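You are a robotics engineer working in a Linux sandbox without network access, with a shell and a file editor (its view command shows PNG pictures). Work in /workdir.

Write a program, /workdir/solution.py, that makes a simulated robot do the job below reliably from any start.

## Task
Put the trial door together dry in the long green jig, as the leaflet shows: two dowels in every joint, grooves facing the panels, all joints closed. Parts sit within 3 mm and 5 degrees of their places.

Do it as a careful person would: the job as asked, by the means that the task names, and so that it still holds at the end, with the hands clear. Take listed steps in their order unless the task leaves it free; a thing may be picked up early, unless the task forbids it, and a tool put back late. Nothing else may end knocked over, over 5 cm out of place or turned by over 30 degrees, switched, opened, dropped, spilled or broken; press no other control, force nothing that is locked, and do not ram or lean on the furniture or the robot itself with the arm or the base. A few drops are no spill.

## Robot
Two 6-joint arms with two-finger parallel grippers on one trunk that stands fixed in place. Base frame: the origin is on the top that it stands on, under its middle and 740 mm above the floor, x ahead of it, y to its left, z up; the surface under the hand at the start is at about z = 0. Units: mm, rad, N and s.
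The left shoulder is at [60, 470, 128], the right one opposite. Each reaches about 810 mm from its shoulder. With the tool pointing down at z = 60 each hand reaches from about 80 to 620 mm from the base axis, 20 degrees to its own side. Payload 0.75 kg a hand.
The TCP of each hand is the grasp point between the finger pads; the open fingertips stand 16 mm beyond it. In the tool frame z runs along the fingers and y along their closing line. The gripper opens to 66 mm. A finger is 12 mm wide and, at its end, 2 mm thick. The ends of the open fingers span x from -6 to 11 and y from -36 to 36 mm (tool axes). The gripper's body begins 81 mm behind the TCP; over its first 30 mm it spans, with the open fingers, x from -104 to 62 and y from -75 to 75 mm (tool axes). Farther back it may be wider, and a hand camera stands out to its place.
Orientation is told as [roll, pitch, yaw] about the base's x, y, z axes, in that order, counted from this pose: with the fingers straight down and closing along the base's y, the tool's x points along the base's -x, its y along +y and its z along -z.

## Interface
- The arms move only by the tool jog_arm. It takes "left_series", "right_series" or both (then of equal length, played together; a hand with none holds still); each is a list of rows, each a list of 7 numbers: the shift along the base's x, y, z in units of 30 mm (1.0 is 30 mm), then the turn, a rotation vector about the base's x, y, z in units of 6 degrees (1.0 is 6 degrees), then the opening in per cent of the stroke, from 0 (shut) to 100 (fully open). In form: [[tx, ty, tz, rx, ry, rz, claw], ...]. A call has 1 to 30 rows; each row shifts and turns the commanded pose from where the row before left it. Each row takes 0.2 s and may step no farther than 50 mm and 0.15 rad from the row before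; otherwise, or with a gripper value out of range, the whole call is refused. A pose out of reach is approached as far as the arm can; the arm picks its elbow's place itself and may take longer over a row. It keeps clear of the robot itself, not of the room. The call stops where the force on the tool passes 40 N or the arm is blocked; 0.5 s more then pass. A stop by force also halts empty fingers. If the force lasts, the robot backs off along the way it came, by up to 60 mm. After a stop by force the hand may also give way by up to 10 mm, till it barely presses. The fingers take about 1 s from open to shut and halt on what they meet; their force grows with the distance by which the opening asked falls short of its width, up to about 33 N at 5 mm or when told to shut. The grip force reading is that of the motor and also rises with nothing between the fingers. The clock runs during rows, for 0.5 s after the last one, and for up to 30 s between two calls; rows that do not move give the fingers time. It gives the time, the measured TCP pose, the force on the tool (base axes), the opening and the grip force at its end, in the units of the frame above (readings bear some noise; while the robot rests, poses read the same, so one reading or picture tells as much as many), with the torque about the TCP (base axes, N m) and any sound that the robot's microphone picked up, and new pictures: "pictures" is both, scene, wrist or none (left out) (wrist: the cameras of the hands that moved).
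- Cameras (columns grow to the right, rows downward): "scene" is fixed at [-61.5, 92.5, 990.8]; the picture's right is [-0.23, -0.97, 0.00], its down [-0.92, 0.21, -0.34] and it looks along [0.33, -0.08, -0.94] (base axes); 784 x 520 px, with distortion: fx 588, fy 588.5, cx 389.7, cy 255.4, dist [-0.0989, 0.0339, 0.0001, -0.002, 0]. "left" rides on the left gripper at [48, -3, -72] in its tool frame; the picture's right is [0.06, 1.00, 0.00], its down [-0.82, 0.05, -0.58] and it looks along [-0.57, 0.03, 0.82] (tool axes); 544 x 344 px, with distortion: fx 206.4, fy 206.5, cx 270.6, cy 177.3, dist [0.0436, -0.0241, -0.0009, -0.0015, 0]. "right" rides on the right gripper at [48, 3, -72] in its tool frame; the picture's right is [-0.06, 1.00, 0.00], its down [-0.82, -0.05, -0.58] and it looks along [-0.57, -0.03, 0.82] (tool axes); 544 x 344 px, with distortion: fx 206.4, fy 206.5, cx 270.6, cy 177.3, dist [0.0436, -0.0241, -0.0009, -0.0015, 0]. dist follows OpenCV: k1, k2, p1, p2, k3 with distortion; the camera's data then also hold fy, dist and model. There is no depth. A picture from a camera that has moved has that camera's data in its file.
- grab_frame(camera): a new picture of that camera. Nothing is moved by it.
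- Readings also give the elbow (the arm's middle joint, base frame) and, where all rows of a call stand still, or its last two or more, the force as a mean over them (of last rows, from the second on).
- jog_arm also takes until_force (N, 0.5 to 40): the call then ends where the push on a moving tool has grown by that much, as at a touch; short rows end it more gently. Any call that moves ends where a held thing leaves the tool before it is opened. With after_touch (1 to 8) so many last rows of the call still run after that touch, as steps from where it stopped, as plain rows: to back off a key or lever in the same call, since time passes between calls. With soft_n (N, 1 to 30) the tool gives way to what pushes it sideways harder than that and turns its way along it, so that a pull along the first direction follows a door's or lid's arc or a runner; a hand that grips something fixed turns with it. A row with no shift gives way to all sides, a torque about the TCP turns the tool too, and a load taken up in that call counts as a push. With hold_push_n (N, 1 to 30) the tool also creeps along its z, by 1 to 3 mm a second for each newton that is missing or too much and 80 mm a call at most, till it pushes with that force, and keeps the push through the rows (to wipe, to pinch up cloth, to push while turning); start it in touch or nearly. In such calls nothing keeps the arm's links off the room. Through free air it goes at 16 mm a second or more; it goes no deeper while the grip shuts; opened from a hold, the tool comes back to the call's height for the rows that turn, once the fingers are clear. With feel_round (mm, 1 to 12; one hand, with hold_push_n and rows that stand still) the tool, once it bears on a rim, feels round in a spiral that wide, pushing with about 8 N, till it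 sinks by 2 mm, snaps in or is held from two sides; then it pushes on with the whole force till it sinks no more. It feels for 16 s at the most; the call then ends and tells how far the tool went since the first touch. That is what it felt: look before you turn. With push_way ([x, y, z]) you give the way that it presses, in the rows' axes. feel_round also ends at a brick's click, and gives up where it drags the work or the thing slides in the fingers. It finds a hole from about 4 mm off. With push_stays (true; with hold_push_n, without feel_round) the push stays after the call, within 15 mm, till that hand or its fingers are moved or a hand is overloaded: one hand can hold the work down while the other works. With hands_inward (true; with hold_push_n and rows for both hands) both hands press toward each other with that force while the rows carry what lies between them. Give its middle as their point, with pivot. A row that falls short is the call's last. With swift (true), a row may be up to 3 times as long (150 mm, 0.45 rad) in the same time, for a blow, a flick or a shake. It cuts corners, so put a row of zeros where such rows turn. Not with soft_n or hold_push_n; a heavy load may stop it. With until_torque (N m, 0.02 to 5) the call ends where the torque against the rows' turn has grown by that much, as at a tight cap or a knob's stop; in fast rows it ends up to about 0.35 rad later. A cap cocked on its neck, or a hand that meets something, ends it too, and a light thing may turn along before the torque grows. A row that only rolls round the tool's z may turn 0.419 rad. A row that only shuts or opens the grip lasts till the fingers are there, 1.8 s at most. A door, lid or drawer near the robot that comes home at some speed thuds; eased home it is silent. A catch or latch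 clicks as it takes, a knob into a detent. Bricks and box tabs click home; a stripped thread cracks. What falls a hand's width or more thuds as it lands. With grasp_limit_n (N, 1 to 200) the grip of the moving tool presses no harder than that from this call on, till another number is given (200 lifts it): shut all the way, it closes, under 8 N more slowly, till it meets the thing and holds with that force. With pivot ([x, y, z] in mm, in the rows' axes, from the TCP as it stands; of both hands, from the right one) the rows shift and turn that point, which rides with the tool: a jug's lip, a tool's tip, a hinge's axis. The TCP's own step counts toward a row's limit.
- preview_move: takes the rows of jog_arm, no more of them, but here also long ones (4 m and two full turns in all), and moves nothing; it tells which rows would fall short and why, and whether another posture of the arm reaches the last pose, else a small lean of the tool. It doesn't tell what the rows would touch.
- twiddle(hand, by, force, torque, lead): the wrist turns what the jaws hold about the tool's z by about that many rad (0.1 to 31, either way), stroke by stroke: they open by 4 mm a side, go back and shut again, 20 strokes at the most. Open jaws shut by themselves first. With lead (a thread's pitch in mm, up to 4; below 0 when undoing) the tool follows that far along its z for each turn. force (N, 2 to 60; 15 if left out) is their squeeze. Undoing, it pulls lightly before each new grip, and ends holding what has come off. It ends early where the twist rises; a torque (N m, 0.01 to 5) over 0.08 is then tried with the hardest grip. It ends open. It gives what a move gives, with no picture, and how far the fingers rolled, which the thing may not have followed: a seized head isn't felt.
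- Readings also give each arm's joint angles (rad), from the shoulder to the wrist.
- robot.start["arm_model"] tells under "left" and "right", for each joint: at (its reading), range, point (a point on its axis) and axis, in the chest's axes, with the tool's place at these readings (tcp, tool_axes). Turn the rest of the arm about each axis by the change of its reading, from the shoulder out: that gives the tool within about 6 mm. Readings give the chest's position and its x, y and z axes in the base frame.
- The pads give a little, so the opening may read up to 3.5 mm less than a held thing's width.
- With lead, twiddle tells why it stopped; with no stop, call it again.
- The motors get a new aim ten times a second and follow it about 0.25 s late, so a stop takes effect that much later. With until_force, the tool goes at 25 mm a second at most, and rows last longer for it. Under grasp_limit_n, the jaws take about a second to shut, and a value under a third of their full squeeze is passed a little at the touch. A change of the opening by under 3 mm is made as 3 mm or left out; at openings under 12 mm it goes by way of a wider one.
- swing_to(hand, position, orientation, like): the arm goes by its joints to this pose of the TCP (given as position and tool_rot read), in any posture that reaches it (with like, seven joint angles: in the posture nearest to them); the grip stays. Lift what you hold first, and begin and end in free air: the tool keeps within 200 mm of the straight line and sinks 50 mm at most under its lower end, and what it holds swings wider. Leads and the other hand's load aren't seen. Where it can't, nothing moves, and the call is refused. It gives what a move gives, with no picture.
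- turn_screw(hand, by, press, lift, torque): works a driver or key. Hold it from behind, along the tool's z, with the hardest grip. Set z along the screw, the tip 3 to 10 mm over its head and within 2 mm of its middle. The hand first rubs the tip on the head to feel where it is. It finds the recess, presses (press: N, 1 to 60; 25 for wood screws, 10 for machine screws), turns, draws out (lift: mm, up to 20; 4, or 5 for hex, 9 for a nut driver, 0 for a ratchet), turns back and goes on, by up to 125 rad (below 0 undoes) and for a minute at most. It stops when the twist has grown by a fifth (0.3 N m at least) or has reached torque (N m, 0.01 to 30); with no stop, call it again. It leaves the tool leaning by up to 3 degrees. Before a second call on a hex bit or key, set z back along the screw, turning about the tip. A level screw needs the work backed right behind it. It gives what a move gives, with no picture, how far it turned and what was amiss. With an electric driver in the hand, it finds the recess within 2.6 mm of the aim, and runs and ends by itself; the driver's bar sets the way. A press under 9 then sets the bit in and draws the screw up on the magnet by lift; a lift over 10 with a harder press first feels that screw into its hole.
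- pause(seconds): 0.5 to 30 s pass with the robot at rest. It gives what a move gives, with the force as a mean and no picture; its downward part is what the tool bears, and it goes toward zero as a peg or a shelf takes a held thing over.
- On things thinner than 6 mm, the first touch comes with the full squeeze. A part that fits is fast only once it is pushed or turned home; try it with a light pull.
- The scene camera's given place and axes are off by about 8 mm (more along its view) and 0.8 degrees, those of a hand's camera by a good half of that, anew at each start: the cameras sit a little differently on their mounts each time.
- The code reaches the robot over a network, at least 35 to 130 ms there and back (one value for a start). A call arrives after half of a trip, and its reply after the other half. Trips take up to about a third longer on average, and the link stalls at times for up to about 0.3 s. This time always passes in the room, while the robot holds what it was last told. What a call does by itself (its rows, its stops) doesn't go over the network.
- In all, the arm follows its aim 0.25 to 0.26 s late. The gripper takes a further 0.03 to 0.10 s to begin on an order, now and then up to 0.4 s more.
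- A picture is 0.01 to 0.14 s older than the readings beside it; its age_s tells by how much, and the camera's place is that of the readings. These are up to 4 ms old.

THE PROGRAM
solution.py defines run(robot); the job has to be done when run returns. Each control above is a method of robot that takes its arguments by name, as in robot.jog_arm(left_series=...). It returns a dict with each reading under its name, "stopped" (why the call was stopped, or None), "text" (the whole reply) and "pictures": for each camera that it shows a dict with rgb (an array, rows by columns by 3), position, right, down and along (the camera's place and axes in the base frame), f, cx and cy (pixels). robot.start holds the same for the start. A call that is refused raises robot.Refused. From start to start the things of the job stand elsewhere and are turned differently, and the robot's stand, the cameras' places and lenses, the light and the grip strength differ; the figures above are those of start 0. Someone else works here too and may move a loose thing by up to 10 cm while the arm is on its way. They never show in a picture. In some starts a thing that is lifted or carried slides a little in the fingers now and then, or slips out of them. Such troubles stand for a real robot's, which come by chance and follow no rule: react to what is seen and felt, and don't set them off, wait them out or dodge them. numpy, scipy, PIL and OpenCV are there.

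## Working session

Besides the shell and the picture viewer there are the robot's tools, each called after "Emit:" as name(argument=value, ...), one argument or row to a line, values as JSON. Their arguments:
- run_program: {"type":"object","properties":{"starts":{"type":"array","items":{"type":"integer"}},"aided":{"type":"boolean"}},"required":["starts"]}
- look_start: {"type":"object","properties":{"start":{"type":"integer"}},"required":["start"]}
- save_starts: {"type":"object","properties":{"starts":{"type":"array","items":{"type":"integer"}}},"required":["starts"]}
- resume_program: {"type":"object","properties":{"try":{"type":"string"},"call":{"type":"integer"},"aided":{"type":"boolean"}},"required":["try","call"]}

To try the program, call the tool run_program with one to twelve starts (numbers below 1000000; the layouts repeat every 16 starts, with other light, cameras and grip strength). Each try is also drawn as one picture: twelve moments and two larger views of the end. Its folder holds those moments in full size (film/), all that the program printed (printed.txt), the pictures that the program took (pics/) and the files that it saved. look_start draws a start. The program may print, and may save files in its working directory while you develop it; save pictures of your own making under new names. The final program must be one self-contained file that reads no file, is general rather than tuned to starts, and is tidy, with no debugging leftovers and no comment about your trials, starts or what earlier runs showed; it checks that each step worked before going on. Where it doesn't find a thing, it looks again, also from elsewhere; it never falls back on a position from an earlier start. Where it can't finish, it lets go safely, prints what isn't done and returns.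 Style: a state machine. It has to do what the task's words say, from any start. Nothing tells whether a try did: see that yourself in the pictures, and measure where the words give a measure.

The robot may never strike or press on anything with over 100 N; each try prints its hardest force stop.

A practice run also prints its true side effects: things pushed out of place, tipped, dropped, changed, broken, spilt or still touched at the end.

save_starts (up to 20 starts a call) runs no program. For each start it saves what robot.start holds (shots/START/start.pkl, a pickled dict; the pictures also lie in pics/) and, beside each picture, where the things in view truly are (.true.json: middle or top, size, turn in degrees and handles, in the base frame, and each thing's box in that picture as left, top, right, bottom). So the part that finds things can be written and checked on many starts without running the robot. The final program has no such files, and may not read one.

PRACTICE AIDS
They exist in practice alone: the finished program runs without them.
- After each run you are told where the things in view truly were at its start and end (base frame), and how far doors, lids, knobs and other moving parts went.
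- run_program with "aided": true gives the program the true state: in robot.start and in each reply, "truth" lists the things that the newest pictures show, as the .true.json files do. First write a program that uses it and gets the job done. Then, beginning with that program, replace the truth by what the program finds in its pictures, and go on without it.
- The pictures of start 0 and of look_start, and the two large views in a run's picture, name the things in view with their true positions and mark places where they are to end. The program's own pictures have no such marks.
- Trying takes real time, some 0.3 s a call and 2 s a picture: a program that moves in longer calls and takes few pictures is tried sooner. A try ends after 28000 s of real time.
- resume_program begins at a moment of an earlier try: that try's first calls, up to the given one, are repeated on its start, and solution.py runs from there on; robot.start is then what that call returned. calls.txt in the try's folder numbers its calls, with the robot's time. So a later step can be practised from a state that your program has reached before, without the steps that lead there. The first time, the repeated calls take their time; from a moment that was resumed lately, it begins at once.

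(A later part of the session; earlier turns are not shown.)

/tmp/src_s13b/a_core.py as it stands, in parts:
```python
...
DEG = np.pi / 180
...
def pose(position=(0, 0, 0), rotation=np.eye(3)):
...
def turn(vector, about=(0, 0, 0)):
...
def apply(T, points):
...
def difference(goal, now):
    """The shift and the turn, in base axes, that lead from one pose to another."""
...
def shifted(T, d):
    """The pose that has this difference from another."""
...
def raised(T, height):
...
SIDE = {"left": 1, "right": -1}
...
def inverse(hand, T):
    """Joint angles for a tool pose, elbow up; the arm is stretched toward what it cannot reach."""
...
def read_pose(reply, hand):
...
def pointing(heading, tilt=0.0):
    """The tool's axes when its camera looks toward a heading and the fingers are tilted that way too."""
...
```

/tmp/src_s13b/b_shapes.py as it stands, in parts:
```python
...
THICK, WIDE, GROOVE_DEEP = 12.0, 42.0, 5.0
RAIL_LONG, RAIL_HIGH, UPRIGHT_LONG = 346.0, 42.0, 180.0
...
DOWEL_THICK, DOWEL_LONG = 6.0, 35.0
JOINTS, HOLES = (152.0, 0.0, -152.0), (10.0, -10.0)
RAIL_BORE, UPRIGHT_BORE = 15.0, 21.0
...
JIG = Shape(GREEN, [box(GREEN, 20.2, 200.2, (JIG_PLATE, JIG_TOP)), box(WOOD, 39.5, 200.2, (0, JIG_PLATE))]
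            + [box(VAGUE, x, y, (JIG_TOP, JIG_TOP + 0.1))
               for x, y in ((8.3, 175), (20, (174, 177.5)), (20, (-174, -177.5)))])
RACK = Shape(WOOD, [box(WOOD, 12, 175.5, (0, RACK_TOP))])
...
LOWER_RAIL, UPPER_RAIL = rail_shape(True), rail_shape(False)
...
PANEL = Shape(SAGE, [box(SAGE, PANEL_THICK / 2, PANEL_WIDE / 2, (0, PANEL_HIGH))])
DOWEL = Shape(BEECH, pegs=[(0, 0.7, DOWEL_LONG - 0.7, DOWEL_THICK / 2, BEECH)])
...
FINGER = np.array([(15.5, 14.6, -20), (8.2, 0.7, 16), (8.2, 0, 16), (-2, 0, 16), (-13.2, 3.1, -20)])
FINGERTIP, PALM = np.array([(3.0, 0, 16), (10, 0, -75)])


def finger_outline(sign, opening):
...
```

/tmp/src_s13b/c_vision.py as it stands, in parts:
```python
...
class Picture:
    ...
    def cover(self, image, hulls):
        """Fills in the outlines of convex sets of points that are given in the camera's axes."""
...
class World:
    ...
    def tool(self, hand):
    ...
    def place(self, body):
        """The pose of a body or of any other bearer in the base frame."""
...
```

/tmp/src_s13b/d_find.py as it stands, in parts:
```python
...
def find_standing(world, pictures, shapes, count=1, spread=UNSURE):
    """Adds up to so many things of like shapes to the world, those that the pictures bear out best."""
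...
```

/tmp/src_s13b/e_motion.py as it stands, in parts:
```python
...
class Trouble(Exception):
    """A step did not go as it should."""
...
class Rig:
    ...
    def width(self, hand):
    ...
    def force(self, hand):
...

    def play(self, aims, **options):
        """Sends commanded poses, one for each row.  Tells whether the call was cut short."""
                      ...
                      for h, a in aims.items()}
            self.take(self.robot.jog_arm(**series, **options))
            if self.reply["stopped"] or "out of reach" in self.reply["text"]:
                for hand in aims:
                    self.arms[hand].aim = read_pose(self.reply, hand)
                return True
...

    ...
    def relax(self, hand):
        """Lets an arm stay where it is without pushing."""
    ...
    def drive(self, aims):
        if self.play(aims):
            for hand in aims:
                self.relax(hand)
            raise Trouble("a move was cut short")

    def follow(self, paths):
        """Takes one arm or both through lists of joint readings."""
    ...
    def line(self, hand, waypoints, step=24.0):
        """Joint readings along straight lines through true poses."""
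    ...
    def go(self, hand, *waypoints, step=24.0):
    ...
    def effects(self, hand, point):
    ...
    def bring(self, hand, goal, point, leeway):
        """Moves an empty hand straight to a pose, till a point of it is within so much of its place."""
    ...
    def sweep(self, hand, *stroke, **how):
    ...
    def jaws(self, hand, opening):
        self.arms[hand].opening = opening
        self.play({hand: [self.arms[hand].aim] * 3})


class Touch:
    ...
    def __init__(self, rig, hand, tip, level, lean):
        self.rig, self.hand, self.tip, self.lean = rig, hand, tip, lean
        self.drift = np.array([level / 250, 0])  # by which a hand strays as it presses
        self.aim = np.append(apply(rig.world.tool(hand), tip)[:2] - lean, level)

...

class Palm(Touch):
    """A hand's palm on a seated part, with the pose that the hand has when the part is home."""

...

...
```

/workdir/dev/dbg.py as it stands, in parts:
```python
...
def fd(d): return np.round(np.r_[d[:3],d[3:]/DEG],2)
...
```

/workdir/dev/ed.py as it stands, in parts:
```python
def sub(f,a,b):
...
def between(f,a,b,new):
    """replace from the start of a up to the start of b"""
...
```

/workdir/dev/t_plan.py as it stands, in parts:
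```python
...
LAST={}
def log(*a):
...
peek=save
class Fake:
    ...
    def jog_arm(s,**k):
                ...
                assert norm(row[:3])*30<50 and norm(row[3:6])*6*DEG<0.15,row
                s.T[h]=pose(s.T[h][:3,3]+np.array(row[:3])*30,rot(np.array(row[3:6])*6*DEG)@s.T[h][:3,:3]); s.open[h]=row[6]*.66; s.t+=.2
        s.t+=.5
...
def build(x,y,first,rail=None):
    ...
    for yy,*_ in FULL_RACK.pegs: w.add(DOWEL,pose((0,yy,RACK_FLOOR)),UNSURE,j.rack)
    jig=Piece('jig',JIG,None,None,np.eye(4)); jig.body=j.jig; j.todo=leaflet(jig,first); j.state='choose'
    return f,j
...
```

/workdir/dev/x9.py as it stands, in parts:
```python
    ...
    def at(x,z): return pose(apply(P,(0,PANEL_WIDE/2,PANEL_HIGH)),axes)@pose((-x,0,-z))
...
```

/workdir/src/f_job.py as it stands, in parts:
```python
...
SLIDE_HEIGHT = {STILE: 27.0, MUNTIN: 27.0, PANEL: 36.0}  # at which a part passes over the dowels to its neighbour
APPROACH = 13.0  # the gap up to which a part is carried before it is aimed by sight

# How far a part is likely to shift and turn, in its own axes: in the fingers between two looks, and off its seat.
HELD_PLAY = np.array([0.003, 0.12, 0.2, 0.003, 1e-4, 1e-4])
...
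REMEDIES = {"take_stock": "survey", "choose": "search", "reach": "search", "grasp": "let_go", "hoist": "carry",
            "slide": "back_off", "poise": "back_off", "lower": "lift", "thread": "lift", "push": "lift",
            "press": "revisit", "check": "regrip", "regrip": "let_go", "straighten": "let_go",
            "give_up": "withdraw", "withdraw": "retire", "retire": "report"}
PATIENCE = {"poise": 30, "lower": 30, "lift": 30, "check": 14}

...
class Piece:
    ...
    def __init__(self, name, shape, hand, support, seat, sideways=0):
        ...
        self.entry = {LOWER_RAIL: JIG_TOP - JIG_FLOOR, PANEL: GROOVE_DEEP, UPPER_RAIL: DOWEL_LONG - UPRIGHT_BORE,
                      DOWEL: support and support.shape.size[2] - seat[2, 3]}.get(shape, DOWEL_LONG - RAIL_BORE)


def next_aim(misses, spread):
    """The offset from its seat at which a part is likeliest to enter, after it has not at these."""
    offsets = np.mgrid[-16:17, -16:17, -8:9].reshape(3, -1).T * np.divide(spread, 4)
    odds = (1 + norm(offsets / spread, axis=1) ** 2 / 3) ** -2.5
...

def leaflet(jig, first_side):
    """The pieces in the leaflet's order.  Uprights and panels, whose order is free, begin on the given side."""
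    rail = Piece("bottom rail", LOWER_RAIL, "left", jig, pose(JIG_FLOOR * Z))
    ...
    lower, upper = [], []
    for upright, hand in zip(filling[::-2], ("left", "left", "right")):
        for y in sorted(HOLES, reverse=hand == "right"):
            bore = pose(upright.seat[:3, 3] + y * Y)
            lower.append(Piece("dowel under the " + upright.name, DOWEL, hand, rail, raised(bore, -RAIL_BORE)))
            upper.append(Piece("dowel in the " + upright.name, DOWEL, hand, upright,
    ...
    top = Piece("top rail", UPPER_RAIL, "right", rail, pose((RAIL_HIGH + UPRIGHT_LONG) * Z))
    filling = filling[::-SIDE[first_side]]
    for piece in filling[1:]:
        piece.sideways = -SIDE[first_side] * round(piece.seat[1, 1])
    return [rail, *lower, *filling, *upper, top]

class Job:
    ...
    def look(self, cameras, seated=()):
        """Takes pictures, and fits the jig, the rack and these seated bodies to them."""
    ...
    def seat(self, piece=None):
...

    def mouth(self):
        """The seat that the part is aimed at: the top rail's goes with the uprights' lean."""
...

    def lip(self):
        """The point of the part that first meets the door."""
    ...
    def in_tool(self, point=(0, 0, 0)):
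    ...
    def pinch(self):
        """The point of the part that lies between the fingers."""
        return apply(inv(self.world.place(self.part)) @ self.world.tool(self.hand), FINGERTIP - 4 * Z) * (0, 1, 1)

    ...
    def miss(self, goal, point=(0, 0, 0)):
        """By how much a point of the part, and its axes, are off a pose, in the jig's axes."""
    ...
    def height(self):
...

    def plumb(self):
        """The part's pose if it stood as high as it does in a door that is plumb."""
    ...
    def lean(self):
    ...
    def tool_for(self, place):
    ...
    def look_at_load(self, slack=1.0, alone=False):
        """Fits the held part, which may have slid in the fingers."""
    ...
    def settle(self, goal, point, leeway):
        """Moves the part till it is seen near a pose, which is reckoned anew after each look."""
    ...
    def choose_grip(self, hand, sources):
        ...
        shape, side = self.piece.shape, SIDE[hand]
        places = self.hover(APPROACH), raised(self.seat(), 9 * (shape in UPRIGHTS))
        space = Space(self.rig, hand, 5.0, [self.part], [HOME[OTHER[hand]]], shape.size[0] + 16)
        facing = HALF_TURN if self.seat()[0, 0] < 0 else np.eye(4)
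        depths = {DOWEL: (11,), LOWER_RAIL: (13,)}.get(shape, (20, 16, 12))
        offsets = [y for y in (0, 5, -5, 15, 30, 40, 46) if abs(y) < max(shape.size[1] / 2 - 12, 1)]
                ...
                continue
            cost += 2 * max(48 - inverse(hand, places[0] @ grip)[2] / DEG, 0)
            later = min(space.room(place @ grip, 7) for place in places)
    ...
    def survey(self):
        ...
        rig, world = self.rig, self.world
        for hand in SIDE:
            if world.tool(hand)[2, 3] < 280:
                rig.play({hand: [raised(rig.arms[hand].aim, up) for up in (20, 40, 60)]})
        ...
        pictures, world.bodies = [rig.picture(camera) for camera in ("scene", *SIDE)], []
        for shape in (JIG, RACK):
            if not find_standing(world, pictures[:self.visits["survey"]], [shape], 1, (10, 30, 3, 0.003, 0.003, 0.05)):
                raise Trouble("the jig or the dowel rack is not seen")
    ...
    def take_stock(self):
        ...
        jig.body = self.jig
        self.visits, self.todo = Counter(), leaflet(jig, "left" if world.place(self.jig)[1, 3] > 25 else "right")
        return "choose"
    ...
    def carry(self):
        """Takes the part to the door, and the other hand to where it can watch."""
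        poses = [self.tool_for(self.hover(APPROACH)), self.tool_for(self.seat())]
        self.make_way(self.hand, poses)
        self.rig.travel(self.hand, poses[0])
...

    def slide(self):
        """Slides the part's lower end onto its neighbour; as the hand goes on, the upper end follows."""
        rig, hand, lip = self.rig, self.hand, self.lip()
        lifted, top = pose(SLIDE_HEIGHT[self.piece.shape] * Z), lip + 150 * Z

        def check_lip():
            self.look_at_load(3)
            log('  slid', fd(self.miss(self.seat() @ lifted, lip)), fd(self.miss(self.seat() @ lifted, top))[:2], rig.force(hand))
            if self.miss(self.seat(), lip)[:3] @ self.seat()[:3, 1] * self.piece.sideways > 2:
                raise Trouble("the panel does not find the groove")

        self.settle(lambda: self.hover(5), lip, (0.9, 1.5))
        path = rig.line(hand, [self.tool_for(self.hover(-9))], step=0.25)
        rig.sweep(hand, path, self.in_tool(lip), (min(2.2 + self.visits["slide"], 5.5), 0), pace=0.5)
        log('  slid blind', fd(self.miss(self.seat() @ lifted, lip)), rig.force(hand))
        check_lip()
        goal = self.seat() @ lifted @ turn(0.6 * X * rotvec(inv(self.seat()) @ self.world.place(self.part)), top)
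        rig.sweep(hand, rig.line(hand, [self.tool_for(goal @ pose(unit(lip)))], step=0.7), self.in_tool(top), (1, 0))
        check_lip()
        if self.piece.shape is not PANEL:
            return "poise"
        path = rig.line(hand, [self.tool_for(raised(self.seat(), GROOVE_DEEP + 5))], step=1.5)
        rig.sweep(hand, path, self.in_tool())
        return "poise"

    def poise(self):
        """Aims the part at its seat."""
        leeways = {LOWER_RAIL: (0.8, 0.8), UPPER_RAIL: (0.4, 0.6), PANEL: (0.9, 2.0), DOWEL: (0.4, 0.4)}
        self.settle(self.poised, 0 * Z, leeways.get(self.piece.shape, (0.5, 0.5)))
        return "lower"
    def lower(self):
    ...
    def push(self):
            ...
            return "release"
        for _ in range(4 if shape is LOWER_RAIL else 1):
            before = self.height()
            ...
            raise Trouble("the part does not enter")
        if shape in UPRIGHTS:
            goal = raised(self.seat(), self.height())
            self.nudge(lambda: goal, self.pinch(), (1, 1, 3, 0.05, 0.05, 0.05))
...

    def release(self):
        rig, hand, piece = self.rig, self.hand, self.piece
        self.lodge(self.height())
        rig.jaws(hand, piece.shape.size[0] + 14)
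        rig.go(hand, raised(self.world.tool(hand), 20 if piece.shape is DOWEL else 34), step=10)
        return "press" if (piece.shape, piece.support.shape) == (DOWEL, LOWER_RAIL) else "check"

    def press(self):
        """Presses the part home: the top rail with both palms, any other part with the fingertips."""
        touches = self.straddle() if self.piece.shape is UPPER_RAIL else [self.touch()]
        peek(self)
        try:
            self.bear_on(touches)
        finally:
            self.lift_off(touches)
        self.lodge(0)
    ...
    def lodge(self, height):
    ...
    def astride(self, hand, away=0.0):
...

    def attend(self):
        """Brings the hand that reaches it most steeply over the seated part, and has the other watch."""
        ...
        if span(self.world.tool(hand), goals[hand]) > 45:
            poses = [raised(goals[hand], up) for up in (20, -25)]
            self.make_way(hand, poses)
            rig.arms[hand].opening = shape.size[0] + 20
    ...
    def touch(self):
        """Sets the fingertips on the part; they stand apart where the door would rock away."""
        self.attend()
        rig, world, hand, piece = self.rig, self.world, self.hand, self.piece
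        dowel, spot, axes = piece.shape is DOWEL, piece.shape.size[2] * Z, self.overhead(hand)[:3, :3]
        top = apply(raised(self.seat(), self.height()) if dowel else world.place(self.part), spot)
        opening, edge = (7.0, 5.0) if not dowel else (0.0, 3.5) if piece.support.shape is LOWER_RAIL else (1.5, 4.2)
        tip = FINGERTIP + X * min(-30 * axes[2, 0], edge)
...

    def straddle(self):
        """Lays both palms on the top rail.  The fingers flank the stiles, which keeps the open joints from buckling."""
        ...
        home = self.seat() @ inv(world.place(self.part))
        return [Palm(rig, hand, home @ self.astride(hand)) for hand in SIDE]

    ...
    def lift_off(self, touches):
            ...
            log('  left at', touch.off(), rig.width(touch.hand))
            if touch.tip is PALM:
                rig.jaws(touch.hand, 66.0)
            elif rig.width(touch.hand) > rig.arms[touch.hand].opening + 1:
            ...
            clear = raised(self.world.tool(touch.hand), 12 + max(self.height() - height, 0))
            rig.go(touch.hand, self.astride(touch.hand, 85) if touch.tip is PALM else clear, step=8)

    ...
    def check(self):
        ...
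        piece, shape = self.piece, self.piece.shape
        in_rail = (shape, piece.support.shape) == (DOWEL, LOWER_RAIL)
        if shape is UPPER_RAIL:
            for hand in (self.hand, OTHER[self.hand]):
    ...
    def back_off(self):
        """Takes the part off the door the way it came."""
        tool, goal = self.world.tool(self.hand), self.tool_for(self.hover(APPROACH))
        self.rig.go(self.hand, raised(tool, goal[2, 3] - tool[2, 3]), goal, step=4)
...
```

```bash
cd /workdir && cp -r src /tmp/src_s14a && cat > /tmp/e1.py <<'EOF'
exec(open('/workdir/dev/ed.py').read())
# ---- shapes
sub('b_shapes.py','''FINGERTIP, PALM = np.array([(3.0, 0, 16), (10, 0, -75)])
''','''FINGERTIP, PALM = np.array([(3.0, 0, 16), (10, 0, -75)])
PALM_RIBS = np.array([(16, 0, -72.5), (-10.5, 0, -72.5)])  # the palm is open between them
''')
# ---- motion
sub('e_motion.py','''                for hand in aims:
                    self.arms[hand].aim = read_pose(self.reply, hand)''','''                for hand in SIDE:
                    self.arms[hand].aim = read_pose(self.reply, hand)''')
sub('e_motion.py','''    def play(self, aims, **options):''','''    def play(self, aims):''')
sub('e_motion.py','''jog_arm(**series, **options)''','''jog_arm(**series)''')
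sub('e_motion.py','''        if self.play(aims):
            for hand in aims:
''','''        if self.play(aims):
            for hand in SIDE:
''')
sub('e_motion.py','''        self.play({hand: [self.arms[hand].aim] * 3})''','''        self.drive({hand: [self.arms[hand].aim] * 3})''')
sub('e_motion.py','''        self.rig, self.hand, self.tip, self.lean = rig, hand, tip, lean
''','''        self.rig, self.hand, self.tip, self.lean, self.way_out = rig, hand, tip, lean, None
''')
between('e_motion.py','class Palm(Touch):',None,'''class Hold(Touch):
    """A hand that bears on a part with its grip or its palm, and keeps over the pose that it has when the part is home."""

    def __init__(self, rig, hand, tip, home, way_out=None):
        self.rig, self.hand, self.tip, self.home, self.way_out = rig, hand, tip, home, way_out
        self.drift, self.aim = np.zeros(2), apply(home, tip)

    def stroke(self, sway, force):
        off = self.off()
        self.drift = np.clip(self.drift + 0.3 * np.clip(off[:2], -1.5, 1.5), -2, 2)
        goal = pose([*-self.drift, off[2] - 0.5]) @ self.home
        return self.rig.stroke(self.hand, self.rig.line(self.hand, [goal]), self.tip, sway, force + 5, slack=True)

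''')
# ---- job
J='f_job.py'
sub(J,'''APPROACH = 13.0  # the gap up to which a part is carried before it is aimed by sight
''','''APPROACH = 13.0  # the gap up to which a part is carried before it is aimed by sight
ENGAGED = 3.3  # how far aside from its seat a part may be with the panel still in the groove
''')
sub(J,'''"slide": "back_off", "poise": "back_off", "lower": "lift", "thread": "lift", "push": "lift",
            "press"''','''"slide": "back_off", "zip": "back_off", "poise": "back_off", "lower": "lift", "thread": "lift",
            "push": "lift", "press"''')
sub(J,'''PATIENCE = {"poise": 30,''','''PATIENCE = {"zip": 12, "back_off": 12, "poise": 30,''')
sub(J,'''.get(shape, DOWEL_LONG - RAIL_BORE)

''','''.get(shape, DOWEL_LONG - RAIL_BORE)

    def dowel_in(self, *shapes):
        return self.shape is DOWEL and self.support.shape in shapes

''')
sub(J,'''def leaflet(jig, first_side):
    """The pieces in the leaflet's order.  Uprights and panels, whose order is free, begin on the given side."""''','''def leaflet(jig, offset):
    """The pieces in the leaflet's order.  Where that is free, it suits a jig that stands so far to the left."""''')
between(J,'''    for upright, hand in zip(filling[::-2]''','''            lower.append(''','''    for upright in filling[::-2]:
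        for y in sorted(upright.seat[1, 3] + HOLES, key=lambda y: abs(offset + y)):
            bore, hand = pose((0, y, RAIL_HIGH)), "left" if offset + y > 0 else "right"
''')
sub(J,'''    filling = filling[::-SIDE[first_side]]
    for piece in filling[1:]:
        piece.sideways = -SIDE[first_side] * round(piece.seat[1, 1])
    return [rail, *lower, *filling, *upper, top]''','''    way = -1 if offset > 25 else 1
    for piece in filling[::way][1:]:
        piece.sideways = way * round(piece.seat[1, 1])
    return [rail, *lower, *filling[::way], *upper, top]''')
sub(J,'''leaflet(jig, "left" if world.place(self.jig)[1, 3] > 25 else "right")''','''leaflet(jig, world.place(self.jig)[1, 3])''')
between(J,'''    def mouth(self):''','''    def lip(self):''','''    def ajar(self, aside, height, angle):
        """The part's pose so far aside from its seat and over it, with its top leaning away from its neighbour."""
        side = self.piece.sideways
        return self.seat() @ pose((0, side * aside, height)) @ turn(-angle * side * X, self.lip())

    def mouth(self):
        """The seat that the part is aimed at.  An upright's top is kept free; the top rail goes with the door's lean."""
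        if self.piece.shape is not UPPER_RAIL:
            return self.ajar(0, 0.5, 1.5 * DEG) if self.piece.shape in UPRIGHTS else self.seat()
        leans = [apply(self.world.place(p.body) - self.seat(p), UPRIGHT_LONG * Z) for p in self.done if p.shape in UPRIGHTS]
        return pose(np.median(leans, 0) * X) @ self.seat()

    def hover(self, gap):
        """The part's pose at a gap from where it first meets the door."""
        if self.piece.sideways:
            return self.ajar(gap + 4, SLIDE_HEIGHT[self.piece.shape] + 2, 3.5 * DEG)
        return self.ajar(0, self.piece.entry + gap, 0)

    def poised(self):
        """The pose from which the shoulder alone lowers the part to where it is likeliest to enter the door."""
        piece, way = self.piece, self.rig.effects(self.hand, self.in_tool())[:, 1]
        gap = np.clip(self.height() - piece.entry, 4, 5.5)
        sunk, half = 3.5 if piece.dowel_in(LOWER_RAIL) else 0.5, piece.shape.size[1] / 2
        guided = piece.sideways and piece.shape is not PANEL
        x, y, ends = next_aim(self.misses, (0.6, 1.3, 0.1) if guided else (1, 1, half / 250))
        aim = shifted(self.mouth(), np.array([x, y, piece.entry - sunk, 0, 0, ends / half]))
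        aim = shifted(aim, way / way[2] * (gap + sunk))
        play = np.array([0, 2, 0, DEG, 0, 0]) * (piece.shape is PANEL)  # a panel is left as the groove holds it
        return shifted(aim, np.clip(difference(self.world.place(self.part), aim), -play, play))

''')
sub(J,'''FINGERTIP - 4 * Z) * (0, 1, 1)''','''FINGERTIP - 7 * Z) * (0, 1, 1)''')
sub(J,'''    def plumb(self):''','''    def aside(self, height=0.0):
        """How far the part's leading edge, at a height on it, is short of its place at its neighbour."""
        return self.piece.sideways * apply(inv(self.seat()) @ self.world.place(self.part), height * Z)[1]

    def plumb(self):''')
sub(J,'''{DOWEL: (11,), LOWER_RAIL: (13,)}.get(shape, (20, 16, 12))''','''{DOWEL: (11,), LOWER_RAIL: (13,), UPPER_RAIL: (20, 16, 12)}.get(shape, (28, 24, 20, 16, 12))''')
sub(J,'''        for shape in (JIG, RACK):
            if not find_standing(world, pictures[:self.visits["survey"]], [shape], 1, (10, 30, 3, 0.003, 0.003, 0.05)):''','''        for shape, doubt in ((JIG, 5), (RACK, 30)):
            if not find_standing(world, pictures[:self.visits["survey"]], [shape], 1, (10, doubt, 3, 0.003, 0.003, 0.05)):''')
sub(J,'''        poses = [self.tool_for(self.hover(APPROACH)), self.tool_for(self.seat())]
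''','''        poses = [self.tool_for(self.hover(APPROACH)), self.tool_for(self.seat()), *self.covering()[1:]]
''')
between(J,'''    def slide(self):''','''    def poise(self):''','''    def slide(self):
        """Slides the part's foot onto its neighbour, swaying till groove and panel meet."""
        self.settle(lambda: self.hover(5), self.lip(), (0.9, 1.5))
        self.shove(self.hover(-9), 0.25, 2.2 + self.visits["slide"])
        return "zip" if self.piece.shape is PANEL or self.aside() > 0.8 else "poise"

    def zip(self):
        """Works the part's foot on into the groove, and lets its top follow."""
        rig, hand, shape = self.rig, self.hand, self.piece.shape
        for attempt in range(3):
            foot, top = np.maximum(self.aside() - (5, 2), (-4.5, -1))
            self.shove(self.ajar(foot, SLIDE_HEIGHT[shape], (top - foot) / 150), 0.5, 0.8 + attempt + self.visits["zip"])
            if self.aside() < 0.8:
                break
        if self.aside() > ENGAGED:
            raise Trouble("the panel does not find the groove")
        if shape is PANEL:
            rig.sweep(hand, rig.line(hand, [self.tool_for(self.ajar(0, GROOVE_DEEP + 5, 0))], step=1.5), self.in_tool())
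        return "poise"

    def shove(self, goal, step, sway):
        """Moves the part slowly to a pose while its foot sways through the door, and looks how far it has got."""
        path = self.rig.line(self.hand, [self.tool_for(goal)], step)
        self.rig.sweep(self.hand, path, self.in_tool(self.lip()), (min(sway, 5.5), 0), pace=0.5)
        log('  slid blind', fd(self.miss(self.seat(), self.lip())), self.rig.force(self.hand))
        self.look_at_load(3)
        log('  slid', fd(self.miss(self.seat(), self.lip())), 'aside', round(self.aside(), 1), round(self.aside(150), 1))

''')
sub(J,'''PANEL: (0.9, 2.0),''','''PANEL: (0.9, 1.5),''')
between(J,'''        for _ in range(4 if shape is LOWER_RAIL else 1):''','''        if shape in UPRIGHTS:
            goal = raised(self.seat(), self.height())''','''        hold = Hold(rig, hand, FINGERTIP, self.tool_for(self.ajar(-(shape is PANEL), 0, 0)))
        for _ in range(7 if shape is LOWER_RAIL else 3):
            before = self.height()
            rig.drive({hand: hold.stroke((0, 1.5), 6 if shape is PANEL else 8)})
            log('  pushed', fd(self.miss(self.seat())), hold.off(), rig.force(hand))
            if self.height() > before - 1 and norm(hold.off()[:2]) < 1.5:
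                break
        rig.relax(hand)
        self.look_at_load(3)
        log('  seen', fd(self.miss(self.seat())))
        if not -3 < self.height() < self.piece.entry - 1 or min(self.aside(), self.aside(150)) > ENGAGED:
            raise Trouble("the part does not enter")
''')
between(J,'''    def release(self):''','''        peek(self)
        try:''','''    def release(self):
        rig, hand, piece = self.rig, self.hand, self.piece
        self.lodge(self.height())
        rig.jaws(hand, piece.shape.size[0] + 14)
        rig.go(hand, raised(self.world.tool(hand), piece.shape.size[2] + 18 - self.pinch()[2]), step=10)
        return "press" if piece.shape is DOWEL else "check"

    def press(self):
        """Presses the part home: with the palms where the door would rock away, else with the fingertips."""
        if self.piece.shape is UPPER_RAIL:
            touches = self.straddle()
        else:
            self.attend()
            touches = [self.cover() if self.piece.dowel_in(*UPRIGHTS) else self.touch()]
''')
sub(J,'''    def attend(self):''','''    def covering(self):
        """For a dowel in an upright: a rib of the palm, and the hand's pose when it has pressed the dowel home with it."""
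        piece, side = self.piece, SIDE[self.hand]
        if not piece.dowel_in(*UPRIGHTS):
            return ()
        upright = self.seat(piece.support)
        top = upright @ piece.seat @ pose(DOWEL_LONG * Z, pointing(-90 * side))
        within_reach = inverse(self.hand, raised(top @ pose(-PALM_RIBS[0]), piece.entry))[2] > 42 * DEG
        rib = PALM_RIBS[0 if within_reach and (top - upright)[1, 3] * side > 0 else 1]
        return rib, top @ pose(-rib)

    def attend(self):''')
sub(J,'''            poses = [raised(goals[hand], up) for up in (20, -25)]
''','''            poses = [raised(goals[hand], 20), raised(goals[hand], -25), *self.covering()[1:]]
''')
sub(J,'''        """Sets the fingertips on the part; they stand apart where the door would rock away."""
        self.attend()
''','''        """Sets the fingertips on the part; they stand apart on an upright, which would rock away."""
''')
sub(J,'''(7.0, 5.0) if not dowel else (0.0, 3.5) if piece.support.shape is LOWER_RAIL else (1.5, 4.2)''','''(0.0, 3.5) if dowel else (7.0, 5.0)''')
sub(J,'''    def straddle(self):''','''    def cover(self):
        """Brings the palm over a dowel in an upright.  The fingers flank the upright, which keeps it plumb."""
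        rig, hand, entry = self.rig, self.hand, self.piece.entry
        way_out = self.world.tool(hand)
        rig.jaws(hand, 56.0)
        rig.go(hand, raised(self.covering()[1], entry + 3), step=10)
        self.look([hand])
        rib, home = self.covering()
        log('  over', hand, rib[0], apply(self.world.tool(hand) - home, rib), rig.force(hand))
        rig.bring(hand, raised(home, entry), rib, (1, 0.8, 2))
        rig.jaws(hand, THICK + 1)
        log('  touch', hand, rib[0], rig.width(hand), apply(self.world.tool(hand) - home, rib))
        return Hold(rig, hand, rib, home, way_out)

    def straddle(self):''')
sub(J,'''[Palm(rig, hand, home @ self.astride(hand)) for hand in SIDE]''','''[Hold(rig, hand, PALM, home @ self.astride(hand), self.astride(hand, 85)) for hand in SIDE]''')
sub(J,'''            if touch.tip is PALM:
''','''            if touch.way_out is not None:
''')
sub(J,'''self.astride(touch.hand, 85) if touch.tip is PALM else clear''','''clear if touch.way_out is None else touch.way_out''')
sub(J,'''        in_rail = (shape, piece.support.shape) == (DOWEL, LOWER_RAIL)
''','''        in_rail = piece.dowel_in(LOWER_RAIL)
''')
sub(J,'''        """Takes the part off the door the way it came."""
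''','''        """Takes the part off the door the way it came, unless a groove would drag a panel along."""
        if self.piece.sideways and self.aside() < ENGAGED:
            return "zip"
''')
EOF
python3 /tmp/e1.py && sed -i "s/j.todo=leaflet(jig,first)/j.todo=leaflet(jig,y)/" dev/t_plan.py && python3 - <<'EOF'
s=open('/workdir/dev/t_plan.py').read()
s=s.replace("s.open[h]=row[6]*.66; s.t+=.2","s.open[h]=row[6]*.66; s.t+=.2; LAST['elbow']=str(min(int(inverse(h,s.T[h])[2]/DEG),int(LAST.get('elbow',999))))")
open('/workdir/dev/t_plan.py','w').write(s)
EOF
(timeout 280 python3 dev/t_plan.py 324 -3 right > /tmp/p1.txt 2>&1 & timeout 280 python3 dev/t_plan.py 324 47 left > /tmp/p2.txt 2>&1; wait); cat /tmp/p1.txt /tmp/p2.txt | cut -c1-170
```

```text
bottom rail                  t=  53 cpu=  3 grip left 13 -5 0 4.4 49; elbow 49; watch right 180 57 72 12
dowel under the left stile   t= 108 cpu=  3 grip left 11 0 0 9.0 92; elbow 51; watch right 180 45 72 12; touch left 3.0
dowel under the left stile   t= 179 cpu=  4 grip left 11 0 0 9.0 96; elbow 89; watch right 180 45 72 12; touch left 3.0
dowel under the muntin       t= 253 cpu=  5 grip left 11 0 0 9.0 54; elbow 52; watch right 180 45 72 12; touch left 3.0
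dowel under the muntin       t= 329 cpu=  6 grip right 11 0 0 9.0 57; elbow 54; watch left 180 45 72 12; touch right 3.0
dowel under the right stile  t= 383 cpu=  6 grip right 11 0 0 9.0 93; elbow 58; watch left 180 45 72 12; touch right 3.0
dowel under the right stile  t= 457 cpu=  7 grip right 11 0 0 9.0 97; elbow 89; watch left 180 45 72 12; touch right 3.0
right stile                  t= 525 cpu=  9 grip left 28 0 54 37.7 47; elbow 41; watch right 180 45 48 12
right stile                  t= 578 cpu=  9 elbow 41; watch left 180 45 72 12; touch right 3.0
right panel                  t= 670 cpu= 11 grip right 28 0 12 28.2 49; elbow 48; watch left 180 45 72 12
muntin                       t= 755 cpu= 13 grip left 28 0 12 17.1 52; elbow 26; watch right 180 57 72 12
muntin                       t= 783 cpu= 13 elbow 26; touch left 8.0
left panel                   t= 878 cpu= 17 grip right 12 0 45 6.2 42; elbow 41; watch left 180 45 72 12
left stile                   t= 968 cpu= 19 grip left 28 0 0 14.3 79; elbow 59; watch right 180 45 82 12
left stile                   t= 995 cpu= 19 elbow 66; touch left 3.0
dowel in the left stile      t=1081 cpu= 22 grip left 11 0 0 4.7 58; elbow 54; watch right 210 45 82 12; touch left -10.5
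dowel in the left stile      t=1162 cpu= 23 grip left 11 0 0 4.7 64; elbow 50; watch right 250 45 72 12; touch left 16.0
dowel in the muntin          t=1243 cpu= 24 grip left 11 0 24 4.2 49; elbow 37; watch right 210 45 82 12; touch left -10.5
dowel in the muntin          t=1318 cpu= 24 grip right 11 0 24 4.2 52; elbow 41; watch left 210 45 82 12; touch right -10.5
dowel in the right stile     t=1396 cpu= 25 grip right 11 0 0 4.7 60; elbow 45; watch left 210 45 82 12; touch right -10.5
dowel in the right stile     t=1475 cpu= 25 grip right 11 0 0 4.7 65; elbow 56; watch left 250 45 72 12; touch right 16.0
top rail                     t=1553 cpu= 27 grip right 20 0 27 13.5 49; elbow 45; watch left 180 45 48 12; watch right 180 45 72 12
top rail                     t=1672 cpu= 27 elbow 82; touch both (array([0.02, 0.01, 0.  ]), array([0., 0., 0.])); watch right 180 45 72 12; watch left 180 12 72 12
The door is together.
bottom rail                  t=  51 cpu=  1 grip left 13 -5 0 4.4 69; elbow 68; watch right 180 57 72 12
dowel under the left stile   t= 105 cpu=  1 grip left 11 0 0 9.0 102; elbow 72; watch right 180 45 72 12; touch left 3.0
dowel under the left stile   t= 178 cpu=  3 grip left 11 0 0 9.0 105; elbow 77; watch right 180 45 72 12; touch left 3.0
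dowel under the muntin       t= 253 cpu=  4 grip left 11 0 0 9.0 65; elbow 63; watch right 180 45 72 12; touch left 3.0
dowel under the muntin       t= 329 cpu=  6 grip left 11 0 0 9.0 72; elbow 68; watch right 180 45 72 12; touch left 3.0
dowel under the right stile  t= 398 cpu=  6 grip right 11 0 0 9.0 82; elbow 72; watch left 180 45 72 12; touch right 3.0
dowel under the right stile  t= 469 cpu=  8 grip right 11 0 0 9.0 87; elbow 83; watch left 180 45 72 12; touch right 3.0
left stile                   t= 523 cpu=  8 grip left 28 0 0 39.4 80; elbow 76; watch right 180 45 72 12
left stile                   t= 550 cpu=  8 elbow 76; touch left 3.0
left panel                   t= 634 cpu= 11 grip right 28 0 39 22.4 51; elbow 11; watch left 180 70 72 12
muntin                       t= 724 cpu= 14 grip left 28 0 18 11.9 50; elbow 13; watch right 180 45 72 12
muntin                       t= 752 cpu= 14 elbow 48; touch left 8.0
right panel                  t= 838 cpu= 15 grip right 28 0 3 43.1 47; elbow 11; watch left 180 57 72 12
right stile                  t= 931 cpu= 19 grip left 12 5 48 5.8 38; elbow 12; watch right 180 45 60 12
right stile                  t= 987 cpu= 20 elbow 49; watch left 180 45 72 12; touch right 3.0
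dowel in the left stile      t=1052 cpu= 21 grip left 11 0 0 4.7 70; elbow 54; watch right 210 45 82 12; touch left -10.5
dowel in the left stile      t=1136 cpu= 22 grip left 11 0 0 4.7 74; elbow 63; watch right 250 45 72 12; touch left 16.0
dowel in the muntin          t=1218 cpu= 22 grip left 11 0 18 4.3 50; elbow 45; watch right 210 45 82 12; touch left -10.5
dowel in the muntin          t=1296 cpu= 23 grip left 11 0 12 4.4 47; elbow 39; watch right 250 45 72 12; touch left 16.0
dowel in the right stile     t=1371 cpu= 23 grip right 11 0 3 4.6 47; elbow 42; watch left 210 45 82 12; touch right -10.5
dowel in the right stile     t=1448 cpu= 24 grip right 11 0 0 4.7 51; elbow 43; watch left 210 57 72 12; touch right 16.0
top rail                     t=1525 cpu= 26 grip right 20 0 36 13.2 47; elbow 43; watch left 180 22 72 12; watch right 180 45 72 12
top rail                     t=1643 cpu= 26 elbow 73; touch both (array([-0.01, -0.02,  0.  ]), array([0., 0., 0.])); watch right 180 45 72 12; watch left 180 22 72 12
The door is together.
```

```bash
cd /workdir && python3 - <<'EOF'
s=open('/workdir/dev/t_plan.py').read()
s=s.replace("LAST['elbow']=str(min(int(inverse(h,s.T[h])[2]/DEG),int(LAST.get('elbow',999))))","LAST['elbow']=min('%03d %s %s %s'%(inverse(h,s.T[h])[2]/DEG,h,s.job.state,s.T[h][:3,3].round()),LAST.get('elbow','999'))")
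open('/workdir/dev/t_plan.py','w').write(s)
EOF
(timeout 280 python3 dev/t_plan.py 320 99 right > /tmp/p1.txt 2>&1 & timeout 280 python3 dev/t_plan.py 324 47 left > /tmp/p2.txt 2>&1; wait); cat /tmp/p1.txt /tmp/p2.txt | grep 'elbow 0[0-3]\|door\|TROU\|Err' | cut -c1-170
```

```text
left panel                   t= 632 cpu= 12 grip right 28 0 51 20.1 51; elbow 011 right release [320. 164. 263.]; watch left 210 22 60 12
muntin                       t= 718 cpu= 15 grip left 28 0 3 14.4 47; elbow 013 right reach [329. 157. 265.]; watch right 180 45 72 12
right panel                  t= 831 cpu= 17 grip right 28 0 15 49.7 48; elbow 011 right release [318.  18. 261.]; watch left 180 57 72 12
right stile                  t= 925 cpu= 22 grip left 28 0 39 3.6 49; elbow 013 right reach [333.   5. 266.]; watch right 180 45 72 12
The door is together.
left panel                   t= 634 cpu= 11 grip right 28 0 39 22.4 51; elbow 011 right release [323. 114. 264.]; watch left 180 70 72 12
muntin                       t= 724 cpu= 14 grip left 28 0 18 11.9 50; elbow 013 right reach [334. 103. 268.]; watch right 180 45 72 12
right panel                  t= 838 cpu= 15 grip right 28 0 3 43.1 47; elbow 011 right release [322. -30. 261.]; watch left 180 57 72 12
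right stile                  t= 931 cpu= 19 grip left 12 5 48 5.8 38; elbow 012 right reach [329. -36. 264.]; watch right 180 45 60 12
dowel in the muntin          t=1296 cpu= 23 grip left 11 0 12 4.4 47; elbow 039 left reach [329.  20. 339.]; watch right 250 45 72 12; touch left 16.0
The door is together.
```

```bash
cd /workdir && cat > /tmp/e2.py <<'EOF'
exec(open('/workdir/dev/ed.py').read())
J='f_job.py'
sub(J,'''        rig.go(hand, raised(self.world.tool(hand), piece.shape.size[2] + 18 - self.pinch()[2]), step=10)
''','''        way = Z + 0.6 * SIDE[hand] * Y * (piece.shape is not DOWEL)
        rig.go(hand, pose(way * (piece.shape.size[2] + 18 - self.pinch()[2])) @ self.world.tool(hand), step=10)
''')
EOF
python3 /tmp/e2.py; (timeout 280 python3 dev/t_plan.py 320 99 right > /tmp/p1.txt 2>&1 & timeout 280 python3 dev/t_plan.py 324 -3 left > /tmp/p2.txt 2>&1; wait); cat /tmp/p1.txt /tmp/p2.txt | grep 'elbow 0[0-3]\|door\|TROU\|Err' | cut -c1-170; cat dev/t_survey.py dev/par2
```

```text
left panel                   t= 632 cpu= 13 grip right 28 0 51 20.1 51; elbow 029 right zip [319. 165. 257.]; watch left 210 22 60 12
muntin                       t= 719 cpu= 14 grip left 28 0 3 14.4 47; elbow 039 right reach [332. 132. 268.]; watch right 180 45 72 12
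right panel                  t= 832 cpu= 15 grip right 28 0 15 49.7 48; elbow 023 right zip [319.  22. 261.]; watch left 180 57 72 12
right stile                  t= 926 cpu= 18 grip left 28 0 39 3.6 49; elbow 033 right reach [336. -16. 269.]; watch right 180 45 72 12
The door is together.
dowel in the muntin          t=1242 cpu= 23 grip left 11 0 24 4.2 49; elbow 037 left press [324.  17. 200.]; watch right 210 45 82 12; touch left -10.5
The door is together.
"""t_survey.py run... : replays the recorded calls through the survey"""
exec(open('/workdir/dev/dbg.py').read())
import os
S=[]
def log(*a):
    if os.environ.get('V'): print(*a)
    if a[0] in('calibrated','rack'): S.append(' '.join(str(np.round(x,2)) if not isinstance(x,str) else x[:4] for x in a))
def save(*a): pass
class Replay:
    Refused=KeyError
    def __init__(s,r): s.r=r; s.start=r[0]; s.pics=r.pics(); s.n=0
    def grab_frame(s,camera):
        s.n=s.pics.pop(0); assert camera in s.r[s.n]['pictures']; return s.r[s.n]
    def __getattr__(s,k): return lambda **kw: s.r[s.pics[0]]
for name in sys.argv[1:]:
    t0=time.time(); j=Job(Replay(Run(name))); S.clear()
    while j.state!='choose': j.visits[j.state]+=1; j.state=getattr(j,j.state)()
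    w=j.world; J=inv(w.place(j.jig)); names={v:k for k,v in globals().items() if isinstance(v,Shape)}
    print(name,'%.0fs'%(time.time()-t0),np.round(w.place(j.jig)[:2,3]),*S,' '.join('%s%s'%(names[b.shape][:3],np.round((J@w.place(b))[:2,3]).astype(int)) for b in w.bodies[1:] if b.shape is not DOWEL),flush=True)
#!/bin/bash
# par2 script args... : splits the args over two cores
export OMP_NUM_THREADS=1 OPENBLAS_NUM_THREADS=1
s=$1; shift
python3 $s $(printf '%s\n' "$@" | awk 'NR%2') > /tmp/o1 2>&1 & python3 $s $(printf '%s\n' "$@" | awk 'NR%2==0') > /tmp/o2 2>&1; wait; cat /tmp/o1 /tmp/o2
```

```bash
cd /workdir && cat > /tmp/e3.py <<'EOF'
exec(open('/workdir/dev/ed.py').read())
J='f_job.py'
sub(J,'''        places = self.hover(APPROACH), raised(self.seat(), 9 * (shape in UPRIGHTS))
''','''        places = self.hover(APPROACH), *(self.ajar(0, up, 0) for up in (9 * (shape in UPRIGHTS), SLIDE_HEIGHT.get(shape, 0)))
''')
sub(J,'''max(48 - inverse(hand, places[0] @ grip)[2] / DEG, 0)''','''max(46 - min(inverse(hand, place @ grip)[2] for place in places) / DEG, 0)''')
EOF
python3 /tmp/e3.py; (timeout 280 python3 dev/t_plan.py 320 99 right > /tmp/p1.txt 2>&1 & timeout 280 python3 dev/t_plan.py 324 47 left > /tmp/p2.txt 2>&1; wait); cat /tmp/p1.txt /tmp/p2.txt | grep -v '^dowel' | grep 'grip\|door\|TROU\|Err' | cut -c1-170; timeout 500 dev/par2 dev/t_survey.py 041_start45 041_start32 041_start33 041_start39 041_start38 041_start47 | cut -c1-250
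```

```text
bottom rail                  t=  51 cpu=  2 grip left 13 -5 0 4.4 84; elbow 083 left carry [320.  91.  94.]; watch right 180 57 72 12
left stile                   t= 527 cpu= 11 grip left 28 0 0 39.4 89; elbow 059 right carry [262. 189. 134.]; watch right 180 45 72 12
left panel                   t= 632 cpu= 13 grip right 28 0 60 20.0 64; elbow 049 right zip [320. 163. 255.]; watch left 210 22 60 12
muntin                       t= 720 cpu= 14 grip left 28 0 3 14.4 47; elbow 047 left carry [320.  70. 249.]; watch right 180 45 72 12
right panel                  t= 833 cpu= 17 grip right 28 0 24 51.5 62; elbow 049 right zip [319.  19. 260.]; watch left 180 57 72 12
right stile                  t= 927 cpu= 19 grip left 28 0 36 11.1 42; elbow 042 left carry [320. -73. 249.]; watch right 180 45 72 12
top rail                     t=1522 cpu= 27 grip right 20 15 42 13.4 44; elbow 042 right reach [320. -62. 286.]; watch left 180 33 72 12; watch right 180 45 72 12
The door is together.
bottom rail                  t=  51 cpu=  1 grip left 13 -5 0 4.4 69; elbow 068 left carry [324.  39.  94.]; watch right 180 57 72 12
left stile                   t= 523 cpu=  9 grip left 28 0 0 39.4 80; elbow 078 right carry [308.  80. 129.]; watch right 180 45 72 12
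left panel                   t= 637 cpu= 12 grip right 28 0 48 20.3 65; elbow 051 right zip [323. 113. 257.]; watch left 180 70 72 12
muntin                       t= 728 cpu= 13 grip left 28 0 18 11.9 50; elbow 049 left carry [324.  22. 250.]; watch right 180 45 72 12
right panel                  t= 842 cpu= 15 grip right 28 0 15 49.7 64; elbow 049 left reach [329.  53. 273.]; watch left 180 57 72 12
right stile                  t= 933 cpu= 17 grip left 12 5 48 5.8 38; elbow 037 left carry [ 324. -118.  263.]; watch right 180 45 60 12
top rail                     t=1525 cpu= 25 grip right 20 0 36 13.2 47; elbow 046 right carry [324.  40. 298.]; watch left 180 22 72 12; watch right 180 45 72 12
The door is together.
Traceback (most recent call last):
  File "/workdir/dev/t_survey.py", line 17, in <module>
    while j.state!='choose': j.visits[j.state]+=1; j.state=getattr(j,j.state)()
                                                           ~~~~~~~~~~~~~~~~~~^^
  File "<string>", line 1447, in survey
Trouble: the jig or the dowel rack is not seen
041_start32 84s [323.   1.] cali 0.89 cali 0.83 rack [0.8 0. ] scen 0.87 RAC[-100    1] UPP[  46 -248] LOW[ 46 248] PAN[  30 -317] PAN[  29 -368] STI[ 96 335] STI[-55 335] MUN[ 20 333]
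041_start39 83s [319.  98.] cali 0.84 cali 0.81 rack [0.84 0.  ] scen 0.9 RAC[-100    0] UPP[  46 -248] LOW[135 -42] PAN[  30 -317] PAN[  30 -372] STI[ 95 335] STI[-55 335] MUN[ 20 335]
041_start47 78s [324.  -3.] cali 0.88 cali 0.85 rack [0.76 0.  ] scen 0.9 RAC[-100    0] UPP[  46 -248] LOW[ 46 248] PAN[  31 -317] PAN[  31 -374] STI[ 95 335] STI[-55 335] MUN[ 21 335]
```

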